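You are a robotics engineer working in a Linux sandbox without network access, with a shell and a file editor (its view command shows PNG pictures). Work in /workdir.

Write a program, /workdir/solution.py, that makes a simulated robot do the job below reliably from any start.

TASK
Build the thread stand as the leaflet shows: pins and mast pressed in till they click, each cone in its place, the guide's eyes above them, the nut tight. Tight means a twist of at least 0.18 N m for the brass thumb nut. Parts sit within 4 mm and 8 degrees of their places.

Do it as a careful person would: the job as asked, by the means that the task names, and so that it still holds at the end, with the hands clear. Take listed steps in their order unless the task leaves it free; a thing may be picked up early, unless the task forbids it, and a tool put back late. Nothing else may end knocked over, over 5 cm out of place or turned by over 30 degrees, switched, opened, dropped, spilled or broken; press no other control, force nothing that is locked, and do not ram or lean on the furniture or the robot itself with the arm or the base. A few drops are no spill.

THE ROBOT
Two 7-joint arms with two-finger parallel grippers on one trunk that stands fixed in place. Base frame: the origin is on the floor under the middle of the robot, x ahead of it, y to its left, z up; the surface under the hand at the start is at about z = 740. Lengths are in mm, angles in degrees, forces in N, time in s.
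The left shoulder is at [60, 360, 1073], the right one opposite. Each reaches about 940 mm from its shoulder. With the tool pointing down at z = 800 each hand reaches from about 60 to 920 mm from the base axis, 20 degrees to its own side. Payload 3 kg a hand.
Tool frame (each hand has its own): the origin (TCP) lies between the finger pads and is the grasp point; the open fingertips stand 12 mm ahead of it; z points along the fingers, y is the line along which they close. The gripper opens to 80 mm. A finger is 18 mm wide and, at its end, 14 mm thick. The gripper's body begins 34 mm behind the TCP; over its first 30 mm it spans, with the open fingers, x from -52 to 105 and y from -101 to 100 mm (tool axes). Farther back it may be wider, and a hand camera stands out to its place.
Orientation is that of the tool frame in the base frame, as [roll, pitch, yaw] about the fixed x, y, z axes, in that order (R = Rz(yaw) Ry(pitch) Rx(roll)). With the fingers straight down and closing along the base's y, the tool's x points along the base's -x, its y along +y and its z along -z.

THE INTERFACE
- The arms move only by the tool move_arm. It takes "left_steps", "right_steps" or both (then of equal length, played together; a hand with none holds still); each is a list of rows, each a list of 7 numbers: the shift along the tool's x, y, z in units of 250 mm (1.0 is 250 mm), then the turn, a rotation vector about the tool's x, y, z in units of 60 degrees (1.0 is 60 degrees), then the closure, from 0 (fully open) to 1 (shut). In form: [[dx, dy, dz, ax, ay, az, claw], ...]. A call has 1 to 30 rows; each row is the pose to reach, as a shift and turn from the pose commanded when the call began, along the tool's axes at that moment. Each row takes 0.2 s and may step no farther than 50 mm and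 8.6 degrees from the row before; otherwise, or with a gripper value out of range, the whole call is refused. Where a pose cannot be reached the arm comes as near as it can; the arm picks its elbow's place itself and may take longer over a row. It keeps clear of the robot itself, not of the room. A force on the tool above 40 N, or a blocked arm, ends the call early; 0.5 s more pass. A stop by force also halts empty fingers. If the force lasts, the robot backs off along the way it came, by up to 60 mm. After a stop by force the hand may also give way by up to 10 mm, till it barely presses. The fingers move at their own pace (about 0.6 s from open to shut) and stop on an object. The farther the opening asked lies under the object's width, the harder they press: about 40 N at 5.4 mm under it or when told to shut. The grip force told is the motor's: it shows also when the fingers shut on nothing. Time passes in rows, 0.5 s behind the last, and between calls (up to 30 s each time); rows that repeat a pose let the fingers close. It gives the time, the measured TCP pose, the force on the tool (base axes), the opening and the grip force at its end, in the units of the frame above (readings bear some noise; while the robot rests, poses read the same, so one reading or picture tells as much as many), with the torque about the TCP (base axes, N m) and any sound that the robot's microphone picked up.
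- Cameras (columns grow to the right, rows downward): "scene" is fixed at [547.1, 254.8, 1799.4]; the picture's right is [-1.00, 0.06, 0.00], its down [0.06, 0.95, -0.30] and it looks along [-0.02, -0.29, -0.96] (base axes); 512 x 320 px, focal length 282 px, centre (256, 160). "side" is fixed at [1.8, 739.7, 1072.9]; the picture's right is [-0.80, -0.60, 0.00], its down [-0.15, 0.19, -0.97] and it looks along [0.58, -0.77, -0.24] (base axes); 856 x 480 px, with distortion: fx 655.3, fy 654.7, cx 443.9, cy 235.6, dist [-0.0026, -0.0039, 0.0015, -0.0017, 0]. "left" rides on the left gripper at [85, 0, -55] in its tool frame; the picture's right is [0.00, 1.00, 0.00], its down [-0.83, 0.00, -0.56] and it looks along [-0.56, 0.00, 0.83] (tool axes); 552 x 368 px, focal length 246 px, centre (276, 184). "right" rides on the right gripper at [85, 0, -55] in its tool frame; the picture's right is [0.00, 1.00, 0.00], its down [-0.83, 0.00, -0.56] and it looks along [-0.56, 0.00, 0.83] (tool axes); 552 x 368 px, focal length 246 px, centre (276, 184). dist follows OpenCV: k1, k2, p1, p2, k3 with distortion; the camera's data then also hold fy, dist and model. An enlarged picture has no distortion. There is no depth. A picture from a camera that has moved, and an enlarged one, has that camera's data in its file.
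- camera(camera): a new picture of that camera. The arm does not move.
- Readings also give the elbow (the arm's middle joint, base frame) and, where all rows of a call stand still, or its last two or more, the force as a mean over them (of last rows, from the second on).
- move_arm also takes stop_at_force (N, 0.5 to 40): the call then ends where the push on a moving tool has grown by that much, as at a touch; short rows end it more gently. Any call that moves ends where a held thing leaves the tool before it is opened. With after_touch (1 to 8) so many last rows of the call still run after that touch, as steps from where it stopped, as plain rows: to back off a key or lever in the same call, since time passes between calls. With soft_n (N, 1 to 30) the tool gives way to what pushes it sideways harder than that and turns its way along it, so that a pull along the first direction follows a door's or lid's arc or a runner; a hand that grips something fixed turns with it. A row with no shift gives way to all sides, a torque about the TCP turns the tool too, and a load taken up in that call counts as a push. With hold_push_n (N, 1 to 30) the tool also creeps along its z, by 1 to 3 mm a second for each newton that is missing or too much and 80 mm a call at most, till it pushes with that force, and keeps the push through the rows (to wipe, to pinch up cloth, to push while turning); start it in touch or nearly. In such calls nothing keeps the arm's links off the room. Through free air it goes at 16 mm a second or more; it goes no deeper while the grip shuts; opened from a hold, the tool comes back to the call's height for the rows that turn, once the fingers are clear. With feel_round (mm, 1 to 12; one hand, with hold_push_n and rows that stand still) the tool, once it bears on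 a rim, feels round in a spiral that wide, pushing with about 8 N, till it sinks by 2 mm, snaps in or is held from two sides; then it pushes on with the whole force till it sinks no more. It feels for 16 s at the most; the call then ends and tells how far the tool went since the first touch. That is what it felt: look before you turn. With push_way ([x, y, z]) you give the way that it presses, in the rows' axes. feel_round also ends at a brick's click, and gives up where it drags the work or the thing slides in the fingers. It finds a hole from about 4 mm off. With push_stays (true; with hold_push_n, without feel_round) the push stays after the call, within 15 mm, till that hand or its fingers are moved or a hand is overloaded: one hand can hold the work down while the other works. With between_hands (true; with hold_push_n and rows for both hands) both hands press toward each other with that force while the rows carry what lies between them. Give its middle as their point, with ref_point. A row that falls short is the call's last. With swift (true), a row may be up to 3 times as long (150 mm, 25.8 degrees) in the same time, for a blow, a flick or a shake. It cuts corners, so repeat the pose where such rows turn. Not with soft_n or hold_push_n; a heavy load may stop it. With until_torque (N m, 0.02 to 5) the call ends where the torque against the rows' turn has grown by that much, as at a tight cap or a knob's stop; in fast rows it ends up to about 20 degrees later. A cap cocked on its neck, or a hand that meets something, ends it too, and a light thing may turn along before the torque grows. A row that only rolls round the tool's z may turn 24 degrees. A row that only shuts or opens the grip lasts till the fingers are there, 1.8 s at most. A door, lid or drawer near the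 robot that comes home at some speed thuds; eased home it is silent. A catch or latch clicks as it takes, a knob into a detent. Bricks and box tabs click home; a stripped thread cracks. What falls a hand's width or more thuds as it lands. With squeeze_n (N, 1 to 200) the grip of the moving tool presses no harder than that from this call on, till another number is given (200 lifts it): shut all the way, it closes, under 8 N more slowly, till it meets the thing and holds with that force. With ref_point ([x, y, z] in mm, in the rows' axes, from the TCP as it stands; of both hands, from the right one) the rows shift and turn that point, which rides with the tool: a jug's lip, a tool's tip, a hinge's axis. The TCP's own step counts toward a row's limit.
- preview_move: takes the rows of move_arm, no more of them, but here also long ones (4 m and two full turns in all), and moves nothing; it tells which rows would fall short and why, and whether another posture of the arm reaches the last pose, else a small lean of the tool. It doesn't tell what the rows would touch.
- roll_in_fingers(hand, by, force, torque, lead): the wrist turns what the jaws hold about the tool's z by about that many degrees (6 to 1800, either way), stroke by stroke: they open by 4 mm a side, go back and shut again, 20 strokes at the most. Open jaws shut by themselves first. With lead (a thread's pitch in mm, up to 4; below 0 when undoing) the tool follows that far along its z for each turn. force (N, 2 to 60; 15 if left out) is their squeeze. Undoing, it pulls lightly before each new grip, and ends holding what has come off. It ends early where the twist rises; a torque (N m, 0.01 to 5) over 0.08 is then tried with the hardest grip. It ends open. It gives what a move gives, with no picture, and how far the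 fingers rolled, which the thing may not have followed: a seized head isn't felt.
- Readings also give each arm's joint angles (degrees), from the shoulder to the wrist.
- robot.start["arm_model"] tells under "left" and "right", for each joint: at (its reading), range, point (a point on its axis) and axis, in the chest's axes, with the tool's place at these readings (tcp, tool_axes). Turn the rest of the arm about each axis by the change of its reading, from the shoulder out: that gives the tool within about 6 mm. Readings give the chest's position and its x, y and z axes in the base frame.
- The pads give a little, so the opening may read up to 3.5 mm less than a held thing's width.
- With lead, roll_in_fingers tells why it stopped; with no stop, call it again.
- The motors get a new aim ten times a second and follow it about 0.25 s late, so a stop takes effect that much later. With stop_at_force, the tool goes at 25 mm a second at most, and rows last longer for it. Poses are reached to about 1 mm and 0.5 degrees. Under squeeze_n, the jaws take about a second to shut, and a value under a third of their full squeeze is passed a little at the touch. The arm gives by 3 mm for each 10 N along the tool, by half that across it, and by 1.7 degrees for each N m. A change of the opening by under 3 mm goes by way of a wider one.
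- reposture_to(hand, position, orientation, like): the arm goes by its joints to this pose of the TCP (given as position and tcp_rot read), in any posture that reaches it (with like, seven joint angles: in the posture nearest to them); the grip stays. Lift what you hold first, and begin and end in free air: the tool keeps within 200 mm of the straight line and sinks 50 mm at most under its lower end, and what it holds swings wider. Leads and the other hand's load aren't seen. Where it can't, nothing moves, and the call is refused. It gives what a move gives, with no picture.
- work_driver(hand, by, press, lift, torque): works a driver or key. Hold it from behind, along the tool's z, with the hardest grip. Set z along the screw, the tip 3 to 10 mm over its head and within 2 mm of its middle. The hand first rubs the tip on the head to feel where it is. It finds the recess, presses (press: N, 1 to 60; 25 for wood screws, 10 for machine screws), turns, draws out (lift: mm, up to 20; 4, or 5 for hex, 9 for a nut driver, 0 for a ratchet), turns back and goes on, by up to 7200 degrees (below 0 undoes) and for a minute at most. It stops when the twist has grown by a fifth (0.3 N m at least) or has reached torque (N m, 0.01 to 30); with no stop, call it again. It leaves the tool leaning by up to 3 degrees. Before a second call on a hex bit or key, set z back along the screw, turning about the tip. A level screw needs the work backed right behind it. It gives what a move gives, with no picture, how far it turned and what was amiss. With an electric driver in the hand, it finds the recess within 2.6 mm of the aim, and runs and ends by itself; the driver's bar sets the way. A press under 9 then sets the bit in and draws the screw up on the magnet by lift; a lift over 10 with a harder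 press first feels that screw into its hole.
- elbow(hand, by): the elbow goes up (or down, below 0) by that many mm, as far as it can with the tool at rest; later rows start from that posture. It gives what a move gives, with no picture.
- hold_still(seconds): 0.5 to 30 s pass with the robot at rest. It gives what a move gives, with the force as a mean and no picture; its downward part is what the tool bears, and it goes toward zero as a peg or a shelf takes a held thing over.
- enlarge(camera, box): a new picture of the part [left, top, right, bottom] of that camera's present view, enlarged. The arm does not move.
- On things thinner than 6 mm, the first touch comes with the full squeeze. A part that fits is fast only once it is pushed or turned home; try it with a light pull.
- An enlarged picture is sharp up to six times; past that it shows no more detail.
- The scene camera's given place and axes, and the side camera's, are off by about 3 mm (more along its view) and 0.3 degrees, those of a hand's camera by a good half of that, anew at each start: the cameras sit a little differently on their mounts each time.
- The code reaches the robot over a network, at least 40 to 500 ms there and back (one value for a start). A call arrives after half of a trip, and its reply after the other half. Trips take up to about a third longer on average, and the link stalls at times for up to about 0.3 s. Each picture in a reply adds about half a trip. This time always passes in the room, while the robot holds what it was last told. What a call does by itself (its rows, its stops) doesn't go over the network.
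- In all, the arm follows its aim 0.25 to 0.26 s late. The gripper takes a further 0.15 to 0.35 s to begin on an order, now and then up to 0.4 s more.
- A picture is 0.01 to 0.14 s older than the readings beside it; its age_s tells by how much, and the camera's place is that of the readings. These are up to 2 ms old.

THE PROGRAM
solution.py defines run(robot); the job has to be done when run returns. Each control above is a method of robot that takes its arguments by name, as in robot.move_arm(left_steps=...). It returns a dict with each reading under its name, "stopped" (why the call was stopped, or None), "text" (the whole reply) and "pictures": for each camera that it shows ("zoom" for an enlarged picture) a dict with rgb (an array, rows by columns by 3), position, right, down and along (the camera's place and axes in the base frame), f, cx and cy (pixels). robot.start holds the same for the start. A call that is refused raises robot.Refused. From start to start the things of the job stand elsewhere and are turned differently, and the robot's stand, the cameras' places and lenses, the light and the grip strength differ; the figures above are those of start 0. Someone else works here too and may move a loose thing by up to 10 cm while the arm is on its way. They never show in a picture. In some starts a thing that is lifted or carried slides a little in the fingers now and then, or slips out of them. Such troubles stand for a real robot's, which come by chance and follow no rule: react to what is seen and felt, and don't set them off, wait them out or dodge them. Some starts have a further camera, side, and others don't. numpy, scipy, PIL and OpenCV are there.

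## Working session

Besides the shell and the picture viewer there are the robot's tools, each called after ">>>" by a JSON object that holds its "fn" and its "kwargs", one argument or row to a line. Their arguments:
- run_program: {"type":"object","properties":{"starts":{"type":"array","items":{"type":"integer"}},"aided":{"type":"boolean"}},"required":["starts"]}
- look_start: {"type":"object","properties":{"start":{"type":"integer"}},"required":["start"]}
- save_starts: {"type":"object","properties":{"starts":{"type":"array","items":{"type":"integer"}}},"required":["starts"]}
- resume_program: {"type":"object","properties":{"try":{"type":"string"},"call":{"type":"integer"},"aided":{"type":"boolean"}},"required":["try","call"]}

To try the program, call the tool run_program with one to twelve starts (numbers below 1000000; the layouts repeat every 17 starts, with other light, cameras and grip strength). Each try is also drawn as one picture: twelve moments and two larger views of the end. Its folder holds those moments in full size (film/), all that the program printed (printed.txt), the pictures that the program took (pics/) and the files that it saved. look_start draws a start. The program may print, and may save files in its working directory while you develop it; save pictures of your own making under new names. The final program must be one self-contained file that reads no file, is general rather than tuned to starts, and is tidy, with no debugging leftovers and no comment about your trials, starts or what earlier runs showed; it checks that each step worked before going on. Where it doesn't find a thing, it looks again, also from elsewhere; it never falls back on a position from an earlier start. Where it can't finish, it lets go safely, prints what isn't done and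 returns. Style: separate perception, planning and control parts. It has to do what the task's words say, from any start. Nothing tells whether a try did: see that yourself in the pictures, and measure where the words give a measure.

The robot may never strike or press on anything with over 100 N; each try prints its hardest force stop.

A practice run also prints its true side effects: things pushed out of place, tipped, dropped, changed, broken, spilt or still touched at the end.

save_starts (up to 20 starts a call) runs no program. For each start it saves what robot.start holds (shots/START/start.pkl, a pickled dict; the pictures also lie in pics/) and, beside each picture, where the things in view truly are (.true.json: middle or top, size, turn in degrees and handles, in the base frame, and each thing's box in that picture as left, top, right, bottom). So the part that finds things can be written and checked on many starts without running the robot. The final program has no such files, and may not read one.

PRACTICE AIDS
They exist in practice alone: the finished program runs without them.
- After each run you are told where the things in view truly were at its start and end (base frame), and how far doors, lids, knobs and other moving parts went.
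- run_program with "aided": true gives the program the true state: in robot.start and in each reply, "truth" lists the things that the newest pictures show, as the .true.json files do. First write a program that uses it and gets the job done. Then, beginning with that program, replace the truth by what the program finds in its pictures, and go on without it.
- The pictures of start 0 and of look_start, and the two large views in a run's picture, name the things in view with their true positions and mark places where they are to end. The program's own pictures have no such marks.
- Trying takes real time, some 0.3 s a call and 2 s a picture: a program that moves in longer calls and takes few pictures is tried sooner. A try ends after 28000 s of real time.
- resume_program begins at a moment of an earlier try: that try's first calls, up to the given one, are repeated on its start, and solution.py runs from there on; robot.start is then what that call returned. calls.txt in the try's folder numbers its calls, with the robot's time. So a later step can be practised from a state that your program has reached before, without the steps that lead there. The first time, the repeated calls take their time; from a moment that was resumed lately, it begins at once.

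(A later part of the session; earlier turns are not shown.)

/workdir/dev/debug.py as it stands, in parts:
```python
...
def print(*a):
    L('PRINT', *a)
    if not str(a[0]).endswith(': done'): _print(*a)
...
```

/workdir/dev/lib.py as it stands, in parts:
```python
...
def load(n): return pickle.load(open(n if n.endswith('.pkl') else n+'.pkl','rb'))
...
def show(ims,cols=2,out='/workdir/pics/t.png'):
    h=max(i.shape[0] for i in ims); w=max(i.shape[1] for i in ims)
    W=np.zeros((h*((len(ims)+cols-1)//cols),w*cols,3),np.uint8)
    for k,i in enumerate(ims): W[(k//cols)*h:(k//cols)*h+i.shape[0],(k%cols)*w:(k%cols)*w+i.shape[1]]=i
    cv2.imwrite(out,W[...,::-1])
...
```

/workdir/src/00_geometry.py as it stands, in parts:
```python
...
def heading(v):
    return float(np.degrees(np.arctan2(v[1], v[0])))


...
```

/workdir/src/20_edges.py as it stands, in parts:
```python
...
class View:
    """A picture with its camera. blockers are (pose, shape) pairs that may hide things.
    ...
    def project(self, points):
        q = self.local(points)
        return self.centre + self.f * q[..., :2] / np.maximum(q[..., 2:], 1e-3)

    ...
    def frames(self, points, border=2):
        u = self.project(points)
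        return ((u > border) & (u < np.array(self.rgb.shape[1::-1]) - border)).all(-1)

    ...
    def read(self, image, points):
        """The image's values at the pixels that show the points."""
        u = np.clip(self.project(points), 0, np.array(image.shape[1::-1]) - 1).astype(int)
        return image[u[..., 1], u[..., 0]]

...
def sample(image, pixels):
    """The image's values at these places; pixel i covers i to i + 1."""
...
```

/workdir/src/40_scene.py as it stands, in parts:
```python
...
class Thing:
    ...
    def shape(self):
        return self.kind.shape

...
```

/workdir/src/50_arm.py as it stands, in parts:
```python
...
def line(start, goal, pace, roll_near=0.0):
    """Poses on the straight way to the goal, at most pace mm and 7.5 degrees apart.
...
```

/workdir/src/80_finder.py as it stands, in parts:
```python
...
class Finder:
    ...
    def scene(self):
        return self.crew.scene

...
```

>>> {"fn": "run_program", "kwargs": {
  "starts": [48,49,50,9],
  "aided": true
}}

```text
start 48: the program ran to its end; ended at 1273 s after 490 calls; force stops 0; side effects: none; picture: runs/035_start48/film.png
truly, at the start (base frame, mm): thread stand base middle [656.0, 132.0, 771.0], turned 93.0 degrees; grey cone disc middle [675.0, 482.0, 749.0], turned -168.0 degrees; white cone insert middle [674.0, -287.0, 759.0], turned -135.0 degrees; red thread cone middle [539.0, -206.0, 800.0], turned 36.0 degrees; grey cone disc middle [555.0, 330.0, 753.0], turned 89.0 degrees; white cone insert middle [687.0, -48.0, 768.0], turned -158.0 degrees; yellow thread cone middle [634.0, -111.0, 800.0], turned 1.0 degrees; grey cone disc middle [473.0, 536.0, 744.0], turned 73.0 degrees; white cone insert middle [551.0, -290.0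, 759.0], turned -178.0 degrees; blue thread cone middle [828.0, -246.0, 763.0], turned -85.0 degrees; thread guide middle [442.0, -12.0, 754.0], turned 126.0 degrees; steel spool pin middle [698.0, 410.0, 804.0], turned -90.0 degrees; steel spool pin middle [698.0, 370.0, 804.0], turned -90.0 degrees; steel spool pin middle [698.0, 330.0, 804.0], turned -90.0 degrees; square mast middle [428.0, 294.0, 769.0], turned 128.0 degrees; brass thumb nut middle [450.0, -239.0, 756.0], turned 69.0 degrees
truly, at the end (base frame, mm): thread stand base middle [656.0, 132.0, 771.0], turned 93.0 degrees; grey cone disc middle [674.0, 212.0, 783.0], turned 106.0 degrees; white cone insert middle [678.0, 133.0, 806.0], turned -177.0 degrees; red thread cone middle [683.0, 52.0, 838.0], turned 55.0 degrees; grey cone disc middle [682.0, 53.0, 783.0], turned -148.0 degrees; white cone insert middle [682.0, 53.0, 806.0], turned 161.0 degrees; yellow thread cone middle [678.0, 134.0, 838.0], turned -26.0 degrees; grey cone disc middle [678.0, 133.0, 783.0], turned 166.0 degrees; white cone insert middle [674.0, 212.0, 806.0], turned 67.0 degrees; blue thread cone middle [674.0, 213.0, 838.0], turned -165.0 degrees; thread guide middle [644.0, 132.0, 1032.0], turned 93.0 degrees; steel spool pin middle [674.0, 213.0, 817.0], turned -164.0 degrees; steel spool pin middle [678.0, 133.0, 817.0], turned 153.0 degrees; steel spool pin middle [682.0, 53.0, 817.0], turned -177.0 degrees; square mast middle [614.0, 130.0, 908.0], turned 94.0 degrees; brass thumb nut middle [614.0, 130.0, 1044.0], turned 34.0 degrees
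The thread stand is built.

start 49: the program ran to its end; ended at 1121 s after 476 calls; force stops 0; side effects: none; picture: runs/035_start49/film.png
truly, at the start (base frame, mm): thread stand base middle [558.0, 11.0, 771.0], turned 133.0 degrees; grey cone disc middle [671.0, 277.0, 751.0], turned -171.0 degrees; white cone insert middle [577.0, -283.0, 768.0], turned 111.0 degrees; red thread cone middle [496.0, -177.0, 800.0], turned 126.0 degrees; grey cone disc middle [455.0, 291.0, 753.0], turned -131.0 degrees; white cone insert middle [269.0, -122.0, 759.0], turned 53.0 degrees; yellow thread cone middle [601.0, -179.0, 800.0], turned -133.0 degrees; grey cone disc middle [506.0, 394.0, 749.0], turned -127.0 degrees; white cone insert middle [398.0, -410.0, 759.0], turned -45.0 degrees; blue thread cone middle [352.0, -335.0, 800.0], turned -86.0 degrees; thread guide middle [370.0, -53.0, 754.0], turned -91.0 degrees; steel spool pin middle [614.0, 316.0, 804.0], turned -91.0 degrees; steel spool pin middle [613.0, 276.0, 804.0], turned -91.0 degrees; steel spool pin middle [612.0, 236.0, 804.0], turned -91.0 degrees; square mast middle [341.0, 207.0, 769.0], turned 124.0 degrees; brass thumb nut middle [503.0, -359.0, 752.0], turned -153.0 degrees
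truly, at the end (base frame, mm): thread stand base middle [558.0, 11.0, 771.0], turned 133.0 degrees; grey cone disc middle [575.0, 26.0, 783.0], turned 21.0 degrees; white cone insert middle [629.0, -33.0, 806.0], turned 34.0 degrees; red thread cone middle [629.0, -33.0, 838.0], turned 138.0 degrees; grey cone disc middle [629.0, -33.0, 783.0], turned 92.0 degrees; white cone insert middle [575.0, 26.0, 806.0], turned 80.0 degrees; yellow thread cone middle [576.0, 26.0, 838.0], turned -75.0 degrees; grey cone disc middle [520.0, 84.0, 783.0], turned -150.0 degrees; white cone insert middle [521.0, 84.0, 806.0], turned 116.0 degrees; blue thread cone middle [520.0, 84.0, 838.0], turned 77.0 degrees; thread guide middle [550.0, 2.0, 1032.0], turned 132.0 degrees; steel spool pin middle [520.0, 84.0, 817.0], turned -123.0 degrees; steel spool pin middle [574.0, 26.0, 817.0], turned -167.0 degrees; steel spool pin middle [629.0, -33.0, 817.0], turned -153.0 degrees; square mast middle [527.0, -18.0, 908.0], turned -48.0 degrees; brass thumb nut middle [527.0, -18.0, 1044.0], turned -33.0 degrees
The thread stand is built.

start 50: the program ran to its end; ended at 1283 s after 516 calls; force stops 0; side effects: none; picture: runs/035_start50/film.png
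truly, at the start (base frame, mm): thread stand base middle [573.0, 100.0, 771.0], turned -90.0 degrees; grey cone disc middle [514.0, 528.0, 744.0], turned 107.0 degrees; white cone insert middle [404.0, -134.0, 768.0], turned -161.0 degrees; red thread cone middle [479.0, -338.0, 791.0], turned 11.0 degrees; grey cone disc middle [453.0, 237.0, 753.0], turned 144.0 degrees; white cone insert middle [358.0, -199.0, 768.0], turned -130.0 degrees; yellow thread cone middle [693.0, 12.0, 800.0], turned 178.0 degrees; grey cone disc middle [466.0, 349.0, 753.0], turned -75.0 degrees; white cone insert middle [728.0, -69.0, 753.0], turned -75.0 degrees; blue thread cone middle [787.0, -175.0, 763.0], turned 103.0 degrees; thread guide middle [388.0, 82.0, 754.0], turned 33.0 degrees; steel spool pin middle [648.0, 410.0, 804.0], turned -90.0 degrees; steel spool pin middle [648.0, 370.0, 804.0], turned -90.0 degrees; steel spool pin middle [648.0, 330.0, 804.0], turned -90.0 degrees; square mast middle [378.0, 294.0, 769.0], turned 119.0 degrees; brass thumb nut middle [527.0, -133.0, 756.0], turned 85.0 degrees
truly, at the end (base frame, mm): thread stand base middle [573.0, 100.0, 771.0], turned -90.0 degrees; grey cone disc middle [551.0, 20.0, 783.0], turned -73.0 degrees; white cone insert middle [551.0, 180.0, 806.0], turned 50.0 degrees; red thread cone middle [551.0, 181.0, 838.0], turned -19.0 degrees; grey cone disc middle [552.0, 180.0, 783.0], turned 92.0 degrees; white cone insert middle [552.0, 100.0, 806.0], turned 35.0 degrees; yellow thread cone middle [552.0, 101.0, 838.0], turned -167.0 degrees; grey cone disc middle [551.0, 101.0, 783.0], turned -90.0 degrees; white cone insert middle [551.0, 19.0, 806.0], turned -44.0 degrees; blue thread cone middle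 [551.0, 20.0, 838.0], turned 150.0 degrees; thread guide middle [585.0, 100.0, 1032.0], turned -91.0 degrees; steel spool pin middle [550.0, 20.0, 818.0], turned -149.0 degrees; steel spool pin middle [552.0, 100.0, 817.0], turned 150.0 degrees; steel spool pin middle [551.0, 180.0, 817.0], turned -179.0 degrees; square mast middle [615.0, 100.0, 908.0], turned 90.0 degrees; brass thumb nut middle [615.0, 100.0, 1044.0], turned 31.0 degrees
The thread stand is built.

start 9: the program ran to its end; ended at 1911 s after 797 calls; force stops 1, the hardest at 40 N; side effects: none; picture: runs/035_start9/film.png
truly, at the start (base frame, mm): thread stand base middle [623.0, 0.0, 771.0], turned -90.0 degrees; grey cone disc middle [503.0, 200.0, 753.0], turned 162.0 degrees; white cone insert middle [644.0, -406.0, 759.0], turned 117.0 degrees; red thread cone middle [818.0, -170.0, 785.0], turned 73.0 degrees; grey cone disc middle [758.0, 36.0, 751.0], turned 129.0 degrees; white cone insert middle [517.0, -13.0, 768.0], turned 94.0 degrees; yellow thread cone middle [642.0, -218.0, 800.0], turned -15.0 degrees; grey cone disc middle [692.0, 400.0, 744.0], turned -51.0 degrees; white cone insert middle [362.0, -276.0, 763.0], turned 146.0 degrees; blue thread cone middle [435.0, -248.0, 800.0], turned -170.0 degrees; thread guide middle [434.0, -33.0, 754.0], turned 98.0 degrees; steel spool pin middle [698.0, 310.0, 804.0], turned -90.0 degrees; steel spool pin middle [698.0, 270.0, 804.0], turned -90.0 degrees; steel spool pin middle [698.0, 230.0, 804.0], turned -90.0 degrees; square mast middle [428.0, 194.0, 769.0], turned 116.0 degrees; brass thumb nut middle [468.0, -416.0, 747.0], turned 161.0 degrees
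truly, at the end (base frame, mm): thread stand base middle [623.0, 0.0, 771.0], turned -90.0 degrees; grey cone disc middle [602.0, 80.0, 783.0], turned -153.0 degrees; white cone insert middle [601.0, -79.0, 806.0], turned -179.0 degrees; red thread cone middle [602.0, 80.0, 838.0], turned 42.0 degrees; grey cone disc middle [602.0, 0.0, 783.0], turned 143.0 degrees; white cone insert middle [602.0, 80.0, 806.0], turned 126.0 degrees; yellow thread cone middle [602.0, 0.0, 838.0], turned 14.0 degrees; grey cone disc middle [602.0, -79.0, 783.0], turned 44.0 degrees; white cone insert middle [601.0, 0.0, 806.0], turned -34.0 degrees; blue thread cone middle [602.0, -79.0, 838.0], turned 115.0 degrees; thread guide middle [635.0, 0.0, 1032.0], turned -91.0 degrees; steel spool pin middle [602.0, 0.0, 817.0], turned -149.0 degrees; steel spool pin middle [601.0, -80.0, 817.0], turned 175.0 degrees; steel spool pin middle [603.0, 80.0, 817.0], turned -167.0 degrees; square mast middle [665.0, 0.0, 908.0], turned 90.0 degrees; brass thumb nut middle [665.0, 0.0, 1044.0], turned 154.0 degrees
the pin slipped out of the fingers; trying again
the disc slipped out of the fingers; trying again
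looking for the insert
the guide slipped out of the fingers; trying again
The thread stand is built.
```

```bash
cd /workdir; for s in 48 49 50; do echo == $s; grep -a -E "PRINT|EXAM|DROP|END" runs/035_start$s/log.txt | grep -v ": done" | cut -c1-170; done; echo == 9;  grep -a -E "PLAN|FOUND|PRINT|STOCK|EXAM|DROP|END" runs/035_start9/log.txt | cut -c1-190
```

```text
== 48
PRINT The thread stand is built.
END cpu 212
== 49
PRINT The thread stand is built.
END cpu 224
== 50
PRINT The thread stand is built.
END cpu 225
== 9
STOCK 18 () ['leaflet', 'base', 'block', 'red cone', 'yellow cone', 'blue cone', 'mast', 'guide', 'disc', 'insert', 'nut', 'pin']
f001 EXAM insert False 2 r 0.32->0.32 [ 644. -405.  759.] -> [ 644.2 -405.1  758.9] tilt 0 ERR [ 0.2  0.9 -0.1] tilt 0
FOUND leaflet 1.00 [923.45 -53.42 874.75] tilt 0 head -93.8  117s
FOUND base 0.69 [6.2306e+02 2.9000e-01 7.7020e+02] tilt 0 head -90.0 ERR [ 0.1  0.3 -0.8] tilt 0 117s
FOUND block 0.79 [698.16 270.2  763.92] tilt 0 head 0.0  117s
FOUND red cone 0.53 [ 817.92 -169.77  785.08] tilt 58 head -9.2 ERR [-0.1  0.2  0.1] tilt 59 117s
FOUND yellow cone 0.69 [ 641.86 -217.45  800.01] tilt 0 head 0.1 ERR [-0.1  0.6  0. ] tilt 0 117s
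FOUND blue cone 0.65 [ 434.85 -247.22  799.76] tilt 0 head 0.0 ERR [-0.1  0.8 -0.2] tilt 0 117s
FOUND mast 0.71 [428.07 194.7  768.41] tilt 90 head -106.2 ERR [ 0.1  0.7 -0.6] tilt 90 117s
FOUND guide 0.71 [434.35 -32.49 754.44] tilt 0 head 97.7 ERR [0.4 0.5 0.4] tilt 0 117s
FOUND disc 0.87 [502.95 200.   752.78] tilt 0 head -0.0 ERR [-0.1  0.  -0.2] tilt 0 117s
FOUND disc 0.71 [692.51 399.76 744.19] tilt 0 head 0.1 ERR [ 0.5 -0.2  0.2] tilt 0 117s
FOUND disc 0.62 [757.99  36.06 750.36] tilt 13 head -0.0 ERR [-0.   0.1 -0.6] tilt 14 117s
FOUND insert 0.56 [517.23 -13.07 767.81] tilt 0 head 0.0 ERR [ 0.2 -0.1 -0.2] tilt 0 117s
FOUND insert 0.47 [ 361.39 -275.69  762.95] tilt 22 head -166.2 ERR [-0.6  0.3 -0. ] tilt 20 117s
FOUND nut 0.71 [ 467.54 -414.82  746.59] tilt 0 head 0.0 ERR [-0.5  1.2 -0.4] tilt 0 117s
FOUND pin 0.77 [698.01 229.87 803.87] tilt 0 head 0.0 ERR [ 0.  -0.1 -0.1] tilt 0 117s
FOUND pin 0.76 [698.01 269.97 803.83] tilt 0 head 0.0 ERR [ 0.  -0.  -0.2] tilt 0 117s
FOUND pin 0.75 [697.99 310.07 804.1 ] tilt 0 head 0.0 ERR [-0.   0.1  0.1] tilt 0 117s
STOCK 12 () ['insert']
f003 EXAM insert False 2 r 0.41->0.41 [ 333. -218.  756.] -> [ 333.5 -218.1  756.3] tilt 106 ERR [-28.5  57.9  -6.7] tilt 20
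f004 EXAM insert False 2 r 0.33->0.33 [ 333. -120.  754.] -> [ 332.9 -120.2  753.7] tilt 106 ERR [-29.1 155.8  -9.3] tilt 20
f005 EXAM insert False 2 r 0.31->0.31 [ 833. -204.  788.] -> [ 833.5 -203.8  788.3] tilt 54 ERR [189.5 202.2  29.3] tilt 0
f006 EXAM insert False 2 r 0.31->0.31 [ 834. -205.  787.] -> [ 834.4 -204.8  787. ] tilt 125 ERR [190.4 201.2  28. ] tilt 0
PLAN pin [698. 230. 804.] seat left cost 0.15 pitch 0 h 82 op 22 slide 0 out [0. 0. 0.] pick y 150 place z [-0. -0. -1.] 1s
PRINT left pin: done
PLAN pin [698. 270. 804.] seat left cost 0.17 pitch 0 h 82 op 22 slide 0 out [0. 0. 0.] pick y 165 place z [ 0. -0. -1.] 1s
PRINT the pin slipped out of the fingers; trying again
STOCK 3 (array([686.18127598, 205.34583512, 748.87470021]),) ['insert', 'pin']
f013 EXAM insert False 2 r 0.30->0.30 [678. 378. 761.] -> [677.9 377.5 760.8] tilt 96 ERR [160.9 390.5  -7.2] tilt 0
f014 EXAM insert False 2 r 0.48->0.48 [433. 128. 797.] -> [433.3 127.6 797.3] tilt 58 ERR [-83.7 140.6  29.3] tilt 0
FOUND pin 0.67 [698.09 269.24 804.19] tilt 0 head 0.1 ERR [ 0.1 -0.8  0.2] tilt 0 15s
STOCK 15 () ['insert']
f016 EXAM insert False 2 r 0.39->0.39 [576. -90. 789.] -> [575.7 -90.2 789.2] tilt 104 ERR [ 58.7 -77.2  21.2] tilt 0
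f017 EXAM insert False 2 r 0.32->0.32 [ 333. -147.  755.] -> [ 333.4 -147.1  755.1] tilt 107 ERR [-28.6 128.9  -7.9] tilt 20
f018 EXAM insert False 2 r 0.31->0.31 [ 646. -402.  759.] -> [ 646.4 -402.4  759. ] tilt 180 ERR [ 2.4  3.6 -0. ] tilt 0
f019 EXAM insert False 2 r 0.31->0.31 [ 836. -142.  768.] -> [ 835.7 -141.6  768.3] tilt 108 ERR [191.7 264.4   9.3] tilt 0
PLAN pin [698. 269. 804.] seat left cost 0.14 pitch 0 h 82 op 22 slide 0 out [0. 0. 0.] pick y 165 place z [ 0. -0. -1.] 1s
PRINT right pin: done
PLAN pin [698. 310. 804.] seat left cost 0.05 pitch 0 h 82 op 22 slide 0 out [0. 0. 0.] pick y 105 place z [ 0. -0. -1.] 1s
PRINT middle pin: done
PLAN disc [503. 200. 753.] seat left cost 0.78 pitch 40 h 16 op 70 slide 0 out [0. 0. 0.] pick y 75 place z [-0.55 -0.32 -0.77] 1s
PRINT left disc: done
PLAN disc [692. 400. 744.] seat left cost 3.08 pitch 46 h 16 op 70 slide 18 out [0. 0. 0.] pick y -135 place z [ 0.72 -0.   -0.69] 2s
PRINT the disc slipped out of the fingers; trying again
STOCK 3 (array([681.33802846, 367.96044845, 748.87470021]),) ['disc', 'insert']
f035 EXAM disc True 2 r 0.78->0.73 [692. 390. 744.] -> [691.9 389.7 744. ] tilt 0 ERR [-0.1 -0.3  0. ] tilt 0
f036 EXAM insert False 2 r 0.36->0.36 [789. 572. 755.] -> [788.6 571.7 754.6] tilt 101 ERR [271.6 584.7 -13.4] tilt 0
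f037 EXAM insert False 2 r 0.34->0.34 [843. 483. 760.] -> [843.3 482.8 759.7] tilt 123 ERR [326.3 495.8  -8.3] tilt 0
f038 EXAM insert False 2 r 0.32->0.32 [431. 312. 785.] -> [431.2 312.4 785.4] tilt 81 ERR [-85.8 325.4  17.4] tilt 0
FOUND disc 0.73 [691.91 389.68 744.05] tilt 0 head 0.0 ERR [-0.1 -0.3  0. ] tilt 0 21s
STOCK 15 () ['insert']
f040 EXAM insert False 2 r 0.40->0.40 [578. -85. 781.] -> [578.  -84.5 781. ] tilt 104 ERR [ 61.  -71.5  13. ] tilt 0
f041 EXAM insert False 2 r 0.39->0.39 [ 334. -218.  757.] -> [ 333.9 -218.1  756.8] tilt 105 ERR [-28.1  57.9  -6.2] tilt 20
f042 EXAM insert False 2 r 0.40->0.40 [574. -89. 797.] -> [574.  -89.2 797.3] tilt 104 ERR [ 57.  -76.2  29.3] tilt 0
f043 EXAM insert False 2 r 0.40->0.40 [ 364. -302.  771.] -> [ 363.7 -302.4  770.8] tilt 102 ERR [  1.7 -26.4   7.8] tilt 20
f044 EXAM insert False 2 r 0.32->0.32 [ 365. -318.  753.] -> [ 365.1 -318.3  752.6] tilt 84 ERR [  3.1 -42.3 -10.4] tilt 20
f045 EXAM insert False 2 r 0.34->0.34 [577.   2. 782.] -> [577.1   2.4 782.3] tilt 103 ERR [60.1 15.4 14.3] tilt 0
PLAN disc [692. 390. 744.] seat left cost 1.36 pitch 40 h 16 op 70 slide 0 out [0. 0. 0.] pick y 165 place z [ 0.62  0.16 -0.76] 1s
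PRINT right disc: done
PLAN disc [758.  36. 750.] detour left cost 1.08 pitch 20 h 16 op 70 slide 0 out [0. 0. 0.] pick y -105 place z [-0.33 -0.09 -0.94] 6s
PLAN disc [547. 256. 753.] seat left cost 1.99 pitch 46 h 16 op 70 slide 18 out [0. 0. 0.] pick y 105 place z [ 0.72 -0.   -0.69] 3s
PRINT middle disc: done
PLAN insert [517. -13. 768.] seat right cost 0.69 pitch 0 h 25 op 42 slide 24 out [0. 0. 0.] pick y 105 place z [ 0. -0. -1.] 6s
PRINT left insert: done
PLAN insert [ 361. -276.  763.] seat right cost 1.64 pitch 0 h 34 op 41 slide 18 out [0. 0. 0.] pick y -45 place z [ 0. -0. -1.] 6s
PRINT middle insert: done
PRINT looking for the insert
STOCK 18 () ['insert']
f065 EXAM insert True 2 r 0.75->0.37 [ 644. -406.  759.] -> [ 644.4 -405.2  759.1] tilt 0 ERR [0.4 0.8 0.1] tilt 0
FOUND insert 0.37 [ 644.4  -405.15  759.07] tilt 0 head -0.1 ERR [0.4 0.8 0.1] tilt 0 73s
PLAN insert [ 644. -405.  759.] seat right cost 0.73 pitch 0 h 34 op 41 slide 18 out [0. 0. 0.] pick y 75 place z [ 0. -0. -1.] 5s
PRINT right insert: done
PLAN red cone [ 818. -170.  785.] seat right cost 1.60 pitch 80 h 51 op 64 slide 0 out [0. 0. 0.] pick y -89 place z [ 0.95 -0.26 -0.17] 6s
PRINT red cone: done
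PLAN yellow cone [ 642. -217.  800.] seat right cost 0.05 pitch 0 h 82 op 57 slide 0 out [0. 0. 0.] pick y 105 place z [ 0. -0. -1.] 4s
PRINT yellow cone: done
PLAN blue cone [ 435. -247.  800.] seat right cost 0.55 pitch 20 h 82 op 58 slide 0 out [0. 0. 0.] pick y 105 place z [-0.17  0.29 -0.94] 6s
PRINT blue cone: done
PLAN mast [428. 195. 768.] seat right cost 0.74 pitch 70 h 171 op 26 slide 0 out [0. 0. 0.] pick y -180 place z [ 0.    0.94 -0.34] 1s
PRINT mast: done
PLAN guide [434. -32. 754.] seat left cost 0.30 pitch 0.0 h 14 op 28 slide 0 out [0. 0. 0.] pick y 98 place z [ 0. -0. -1.] 1s
PRINT the guide slipped out of the fingers; trying again
STOCK 3 (array([425.69606774, -22.90831241, 748.87470021]),) ['guide']
f089 EXAM guide True 2 r 0.70->0.71 [431. -34. 754.] -> [431.6 -33.6 753.5] tilt 0 ERR [-0.4  0.4 -0.5] tilt 0
FOUND guide 0.71 [431.63 -33.57 753.54] tilt 0 head 98.2 ERR [-0.4  0.4 -0.5] tilt 0 21s
PLAN guide [432. -34. 754.] seat left cost 0.30 pitch 0.0 h 14 op 28 slide 0 out [0. 0. 0.] pick y 98 place z [ 0. -0. -1.] 1s
PRINT guide: done
PLAN nut [ 468. -415.  747.] seat right cost 1.05 pitch 0 h 16 op 42 slide 0 out [0. 0. 0.] pick y 75 place z [ 0. -0. -1.] 0s
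PRINT nut: done
PRINT The thread stand is built.
END cpu 594
```

View /workdir/runs/035_start9/film.png

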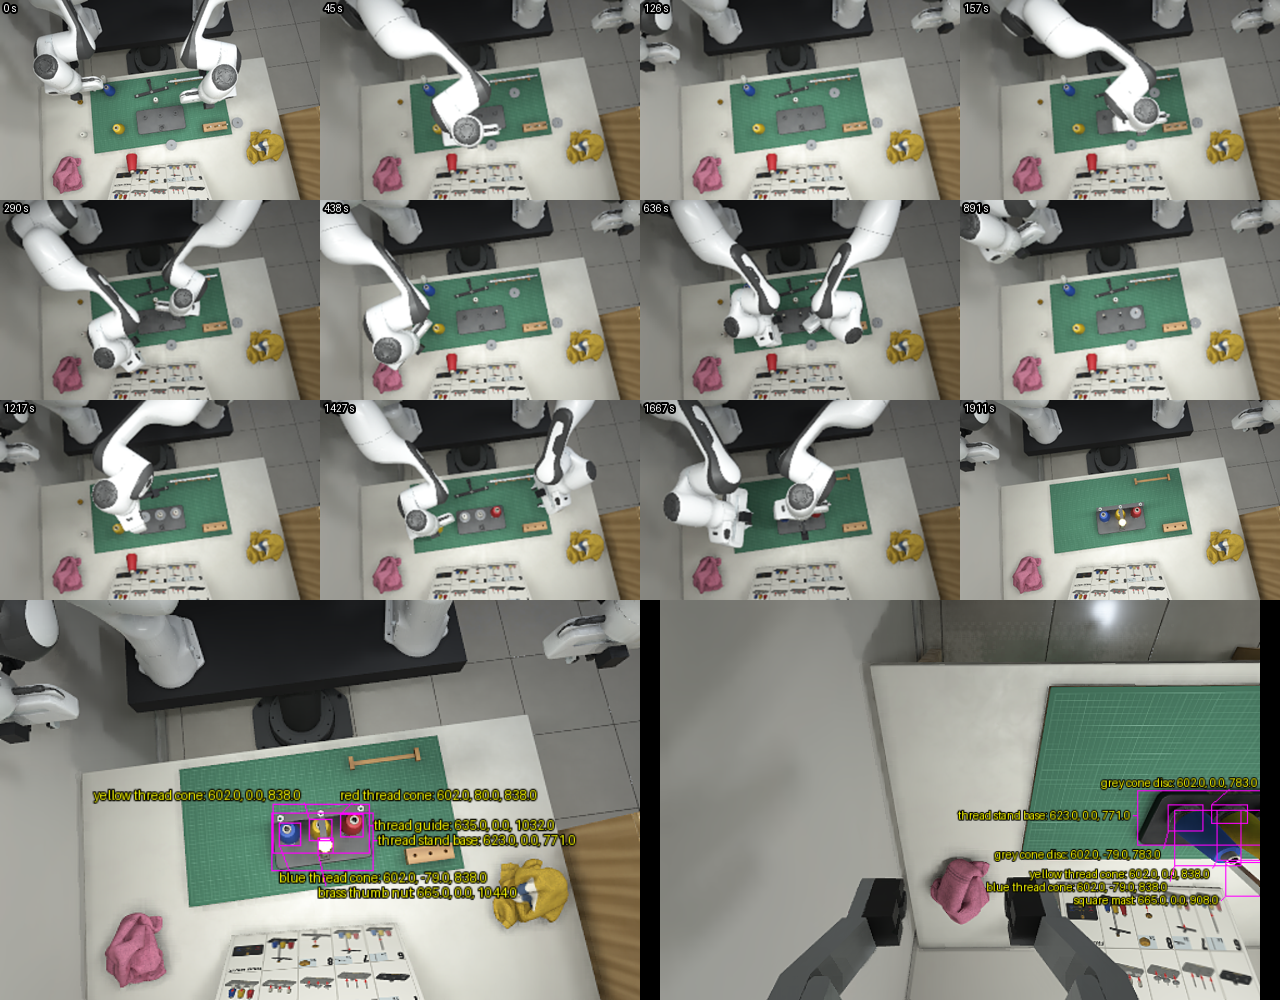

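```bash
cd /workdir; grep -a -n -i -E "force on|above 40|overload|blocked" runs/035_start9/log.txt | cut -c1-260 | head; grep -a -o -E "ey -?[0-9]+ [a-z].*" runs/035_start*/log.txt | sed -E 's/ey -?[0-9]+ //; s/[0-9.]+/N/g' | cut -d: -f2- | cut -c1-110 | sort | uniq -c | sort -rn | head -20
```

```text
103:  c117 t293 l move 6 {'stop_at_force': 5} [601.1, 80.8, 854.1] F [0.2, 0.4, -0.7] op 7.4 g27 ey 318 stopped in row 6 (left hand): the force on the tool changed by as much as was asked; the commanded pose now lies on the row's line, as far along as the tool
104:  c118 t294 l move 2 {'stop_at_force': 5} [601.1, 80.0, 853.9] F [-0.3, -0.1, 0.4] op 7.4 g27 ey 316 stopped in row 2 (left hand): the force on the tool changed by as much as was asked; the commanded pose now lies on the row's line, as far along as the too
201:  c228 t565 l move 7 {'stop_at_force': 5} [601.1, -80.0, 854.5] F [-1.0, -0.1, 0.6] op 7.4 g27 ey 218 stopped in row 7 (left hand): the force on the tool changed by as much as was asked; the commanded pose now lies on the row's line, as far along as the to
230:  c255 t602 l move 6 {'stop_at_force': 5} [602.2, 0.3, 854.2] F [0.6, 0.5, 0.1] op 7.3 g27 ey 257 stopped in row 6 (left hand): the force on the tool changed by as much as was asked; the commanded pose now lies on the row's line, as far along as the tool g
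231:  c256 t604 l move 2 {'stop_at_force': 5} [601.3, -0.3, 853.9] F [-1.2, -0.3, 0.0] op 7.3 g27 ey 253 stopped in row 2 (left hand): the force on the tool changed by as much as was asked; the commanded pose now lies on the row's line, as far along as the too
291:  c314 t723 l move 13  [793.0, 563.5, 956.2] F [1.1, -1.0, -0.1] op 70.3 g0 ey 460 stopped in row 12 (left hand): the force on the tool passed its limit at 40 N (the readings are from after the stop); the commanded pose is now the measured one 
374:  c414 t971 l move 14 {'stop_at_force': 6} [598.6, -81.1, 793.9] F [-0.6, -1.2, 0.7] op 55.0 g27 ey 158 stopped in row 14 (left hand): the force on the tool changed by as much as was asked; the commanded pose now lies on the row's line, as far along as the
397:  c436 t1020 l move 8 {'stop_at_force': 3} [547.0, 256.4, 764.1] F [0.1, 0.7, 0.6] op 54.7 g27 ey 313 stopped in row 8 (left hand): the force on the tool changed by as much as was asked; the commanded pose now lies on the row's line, as far along as the to
398:  c437 t1021 l move 1 {'stop_at_force': 3} [547.0, 256.2, 764.2] F [-0.7, -0.1, 0.5] op 54.7 g27 ey 310 stopped in row 1 (left hand): the force on the tool changed by as much as was asked; the commanded pose now lies on the row's line, as far along as the 
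575:  c617 t1395 r move 13 {'stop_at_force': 6} [595.8, 79.7, 839.4] F [-0.4, -0.2, 0.5] op 47.8 g27 ey -103 stopped in row 13 (right hand): the force on the tool changed by as much as was asked; the commanded pose now lies on the row's line, as far along as t
     28 stopped in row N (left hand): the force on the tool changed by as much as was asked; the commanded pose now li
     17 stopped in row N (right hand): the force on the tool changed by as much as was asked; the commanded pose now l
      4 stopped in row N (right hand): the torque grew by the amount asked; the commanded pose is now the measured one
      3 the twist at the wrist rose to the torque asked for fingers rolled: N | strokes: N
      2 stopped in row N (left hand): the held thing left the tool; the commanded pose is now the measured one 
      1 stopped in row N (left hand): the held thing left the tool; the commanded pose is now the measured one heard: 
      1 stopped in row N (left hand): the force on the tool passed its limit at N N (the readings are from after the s
```

```bash
cd /workdir; sed -n 268,300p runs/035_start9/log.txt | cut -c1-230; sed -n 312,318p runs/035_start9/calls.txt | cut -c1-250; ls runs/035_start9/film; cat dev/stop.py | head -30
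```

```text
STEP middle disc call 290 cpu 291
PLAN disc [692. 400. 744.] seat left cost 3.08 pitch 46 h 16 op 70 slide 18 out [0. 0. 0.] pick y -135 place z [ 0.72 -0.   -0.69] 2s
  c291 t666 l move 25  [690.9, 403.4, 809.6] F [-0.3, 0.1, -0.1] op 70.1 g0 ey 400  
f034 part disc r 0.67 seen 1.00 at [692.41 399.55 739.93] d [ 0.03 -0.35 -0.32] [-0. -0.  0.] sd [0.5 0.5 0.6] tilt 0.0 ERR [ 0.5 -0.6 -0.1] tilt 0
  c293 t668 l move 3  [689.7, 400.6, 801.5] F [-0.5, 0.9, -0.2] op 70.1 g0 ey 405  
  c294 t669 l move 2  [689.8, 400.5, 800.3] F [-0.4, 0.3, 0.1] op 70.1 g0 ey 404  
  c295 t671 l move 6 {'stop_at_force': 6.0} [689.4, 402.6, 757.1] F [0.6, 0.8, 0.2] op 70.1 g0 ey 412  
  c296 t672 l move 2  [690.1, 402.5, 756.1] F [0.3, 2.3, 2.6] op 69.6 g0 ey 410  
  c297 t673 l move 2  [690.5, 402.2, 756.1] F [-1.9, 3.1, 3.2] op 69.6 g0 ey 411  
  c298 t675 l move 1  [691.4, 400.0, 755.4] F [-0.6, -0.8, 3.5] op 54.4 g27 ey 412  
  c299 t676 l move 3 {'stop_at_force': 12} [691.0, 399.7, 769.0] F [0.4, 0.0, -0.4] op 54.4 g27 ey 408  
  c300 t677 l move 3  [691.6, 400.0, 809.8] F [0.3, 0.2, -0.1] op 54.4 g27 ey 401  
  c301 t680 l move 24  [679.2, 366.2, 914.9] F [1.0, 0.1, -1.0] op 0.0 g15 ey 374 stopped in row 11 (left hand): the held thing left the tool; the commanded pose is now the measured one heard: thud
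PRINT the disc slipped out of the fingers; trying again
  c302 t683 l move 5 {'stop_at_force': 15} [679.2, 367.6, 955.4] F [-0.5, 0.6, -0.1] op 0.0 g16 ey 376  
  c303 t684 l move 1  [679.2, 367.6, 955.3] F [1.1, -0.2, -0.4] op 70.3 g0 ey 376  
  c304 t690 l move 24  [668.5, 399.7, 1005.9] F [0.6, 0.1, -1.1] op 70.3 g0 ey 370  
  c305 t692 l move 9  [665.4, 413.3, 1023.2] F [-0.2, 0.4, -0.4] op 70.3 g0 ey 363  
  c307 t696 l move 14  [632.1, 368.1, 1022.7] F [-0.4, -0.7, 1.2] op 70.3 g0 ey 358  
  c309 t700 l move 14  [664.7, 323.6, 1024.4] F [0.0, -0.2, -0.3] op 70.3 g0 ey 356  
STOCK 3 (array([681.33802846, 367.96044845, 748.87470021]),) ['disc', 'insert']
  c312 t713 l move 29  [705.4, 462.3, 935.2] F [0.4, 0.4, -1.0] op 70.3 g0 ey 399  
f035 EXAM disc True 2 r 0.78->0.73 [692. 390. 744.] -> [691.9 389.7 744. ] tilt 0 ERR [-0.1 -0.3  0. ] tilt 0
  c314 t723 l move 13  [793.0, 563.5, 956.2] F [1.1, -1.0, -0.1] op 70.3 g0 ey 460 stopped in row 12 (left hand): the force on the tool passed its limit at 40 N (the readings are from after the stop); the commanded pose is now the
  c315 t725 l move 5  [807.1, 580.7, 959.8] F [-0.2, -10.3, -0.1] op 70.3 g0 ey 448  
  c317 t731 l move 24  [744.8, 541.1, 948.3] F [0.3, -0.3, 0.2] op 70.3 g0 ey 410  
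  c318 t733 l move 8  [731.6, 523.3, 947.1] F [0.1, 0.6, -0.3] op 70.3 g0 ey 400  
f036 EXAM insert False 2 r 0.36->0.36 [789. 572. 755.] -> [788.6 571.7 754.6] tilt 101 ERR [271.6 584.7 -13.4] tilt 0
  c321 t739 l move 24  [828.0, 499.3, 957.7] F [0.3, 0.4, 0.0] op 70.3 g0 ey 425  
  c322 t742 l move 10  [863.8, 491.6, 965.1] F [-0.1, -0.2, 0.0] op 70.3 g0 ey 440  
f037 EXAM insert False 2 r 0.34->0.34 [843. 483. 760.] -> [843.3 482.8 759.7] tilt 123 ERR [326.3 495.8  -8.3] tilt 0
  c324 t748 l move 9  [583.1, 368.8, 1040.5] F [0.1, -0.5, -0.1] op 70.3 g0 ey 341  
  c325 t749 l repo 0  [543.7, 353.4, 1055.1] F [0.3, 0.6, 0.5] op 70.3 g0 ey 349  
312 713.2 s move_arm
313 713.3 s enlarge
314 723.1 s move_arm
315 724.7 s move_arm
316 724.8 s enlarge
317 730.6 s move_arm
318 732.9 s move_arm
00_0s.png
01_45s.png
02_126s.png
03_157s.png
04_290s.png
05_438s.png
06_636s.png
07_891s.png
08_1217s.png
09_1427s.png
10_1667s.png
11_1911s.png
class _Stop(Exception): pass
_adv0 = _adv
def _adv(self, step, failed):
    if step.kind == STOP_AT: raise _Stop()
    return _adv0(self, step, failed)
def run(robot):
    try: _run(robot)
    except _Stop: pass
    except Exception: L(traceback.format_exc()); _print(traceback.format_exc()[-600:])
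    L('END cpu', round(time.process_time() - _S['cpu']))
```

```bash
cd /workdir; ls shots/9/pics; python3 - <<'E'
import cv2,glob,numpy as np
a=cv2.imread(glob.glob('/workdir/shots/9/pics/*scene.png')[0]); a=cv2.resize(a,None,fx=2.2,fy=2.2,interpolation=cv2.INTER_CUBIC)
b=cv2.imread('/workdir/runs/035_start9/fits/f036_exam.jpg'); 
W=max(a.shape[1],b.shape[1]); pad=lambda i:np.pad(i,((0,0),(0,W-i.shape[1]),(0,0)))
cv2.imwrite('/workdir/pics/t.png',np.vstack([pad(a),pad(b)]))
E
```

```text
000_left.json
000_left.png
000_left.true.json
000_right.json
000_right.png
000_right.true.json
000_scene.json
000_scene.png
000_scene.true.json
000_side.json
000_side.png
000_side.true.json
```

View /workdir/pics/t.png

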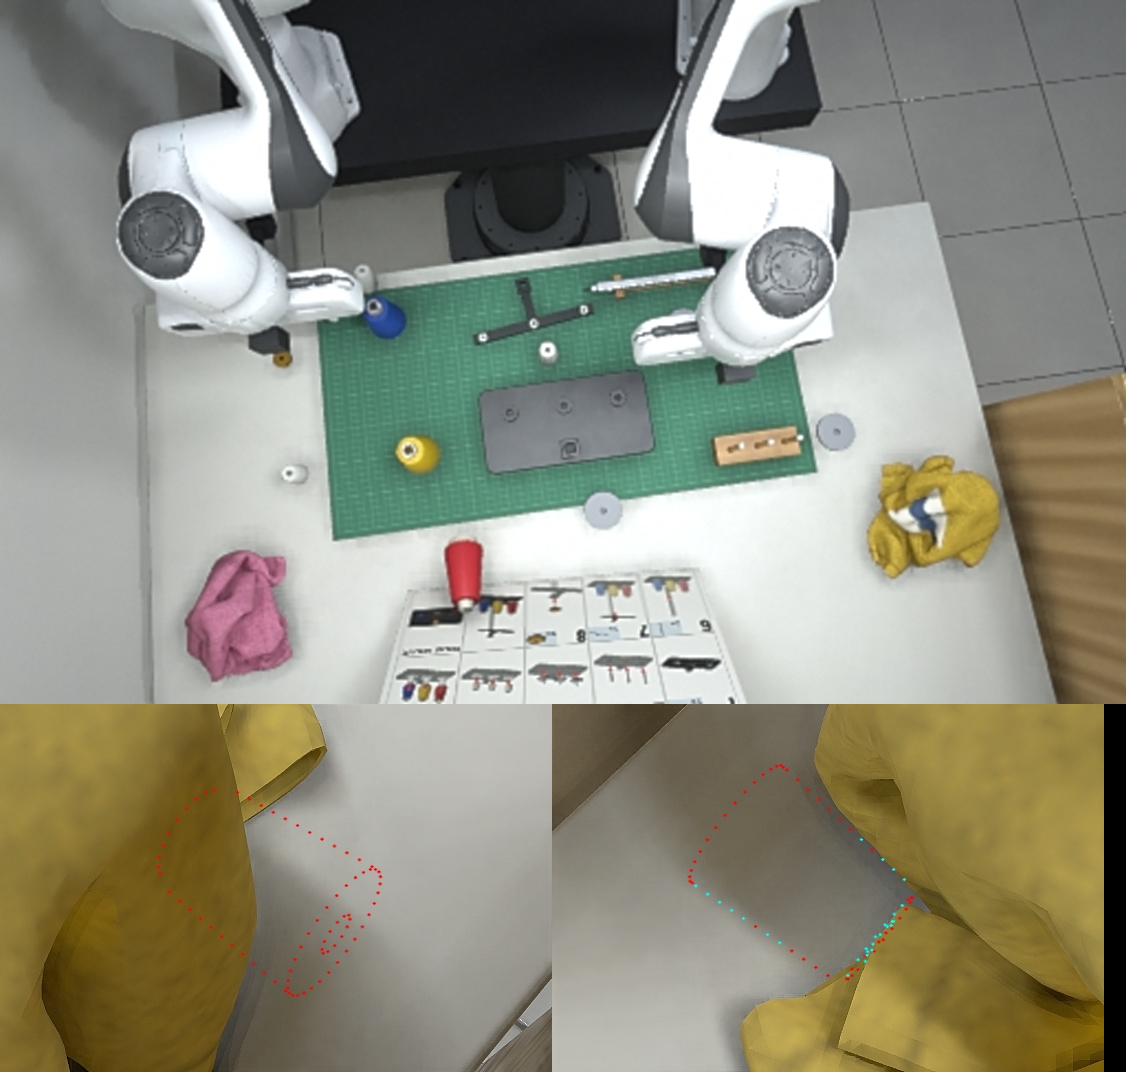

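```bash
cd /workdir; python3 - <<'E'
exec(open('/workdir/dev/lib.py').read())
ims=[]
for s in (0,1,2,3,5,9,10,14,16):
    st=load(f'/workdir/shots/{s}/start'); v=View(st['pictures']['scene']); mat=load(f'/workdir/data/scene{s}')[0]
    print(s,mat[:3,3],round(heading(mat[:3,0]),1),'cam',v.eye)
    g=np.stack(np.meshgrid(np.arange(-350,650,4.),np.arange(-850,950,4.),0,indexing='ij'),-1)[:,:,0]+[mat[0,3],mat[1,3],740]
    im=sample(v.rgb,v.project(g))*v.frames(g)[...,None]; im=np.ascontiguousarray(im[::-1,::-1])
    for y in (630,-630): u=int((946-y)/4); cv2.line(im,(u,0),(u,250),(255,0,0),1)
    for x in (0,200,560): u=int((646-x)/4); cv2.line(im,(0,u),(60,u),(0,0,255),1)
    ims.append(im)
show(ims,3)
E
```

```text
0 [512.98 -49.14 748.96] 0.1 cam [ 547.1  254.8 1799.4]
1 [512.39  50.58 748.95] 0.0 cam [ 404.2  321.2 2235.4]
2 [462.61   0.26 748.97] 0.1 cam [ 112.   -18.  1809.2]
3 [513.45 100.43 748.97] 0.0 cam [ 262.1 -110.6 1799.7]
5 [513.19  -0.01 749.07] -0.0 cam [ 722.1  126.1 1829.4]
9 [562.91   0.61 748.94] 0.1 cam [ 739.3  -19.6 1841.1]
10 [612.64 100.43 749.04] 0.1 cam [ 959.2  122.3 1797.9]
14 [562.96  98.73 749.01] -0.1 cam [ 154.3  150.8 2180.3]
16 [513.45  99.3  748.98] 0.0 cam [ 487.8  230.  2237.7]
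```

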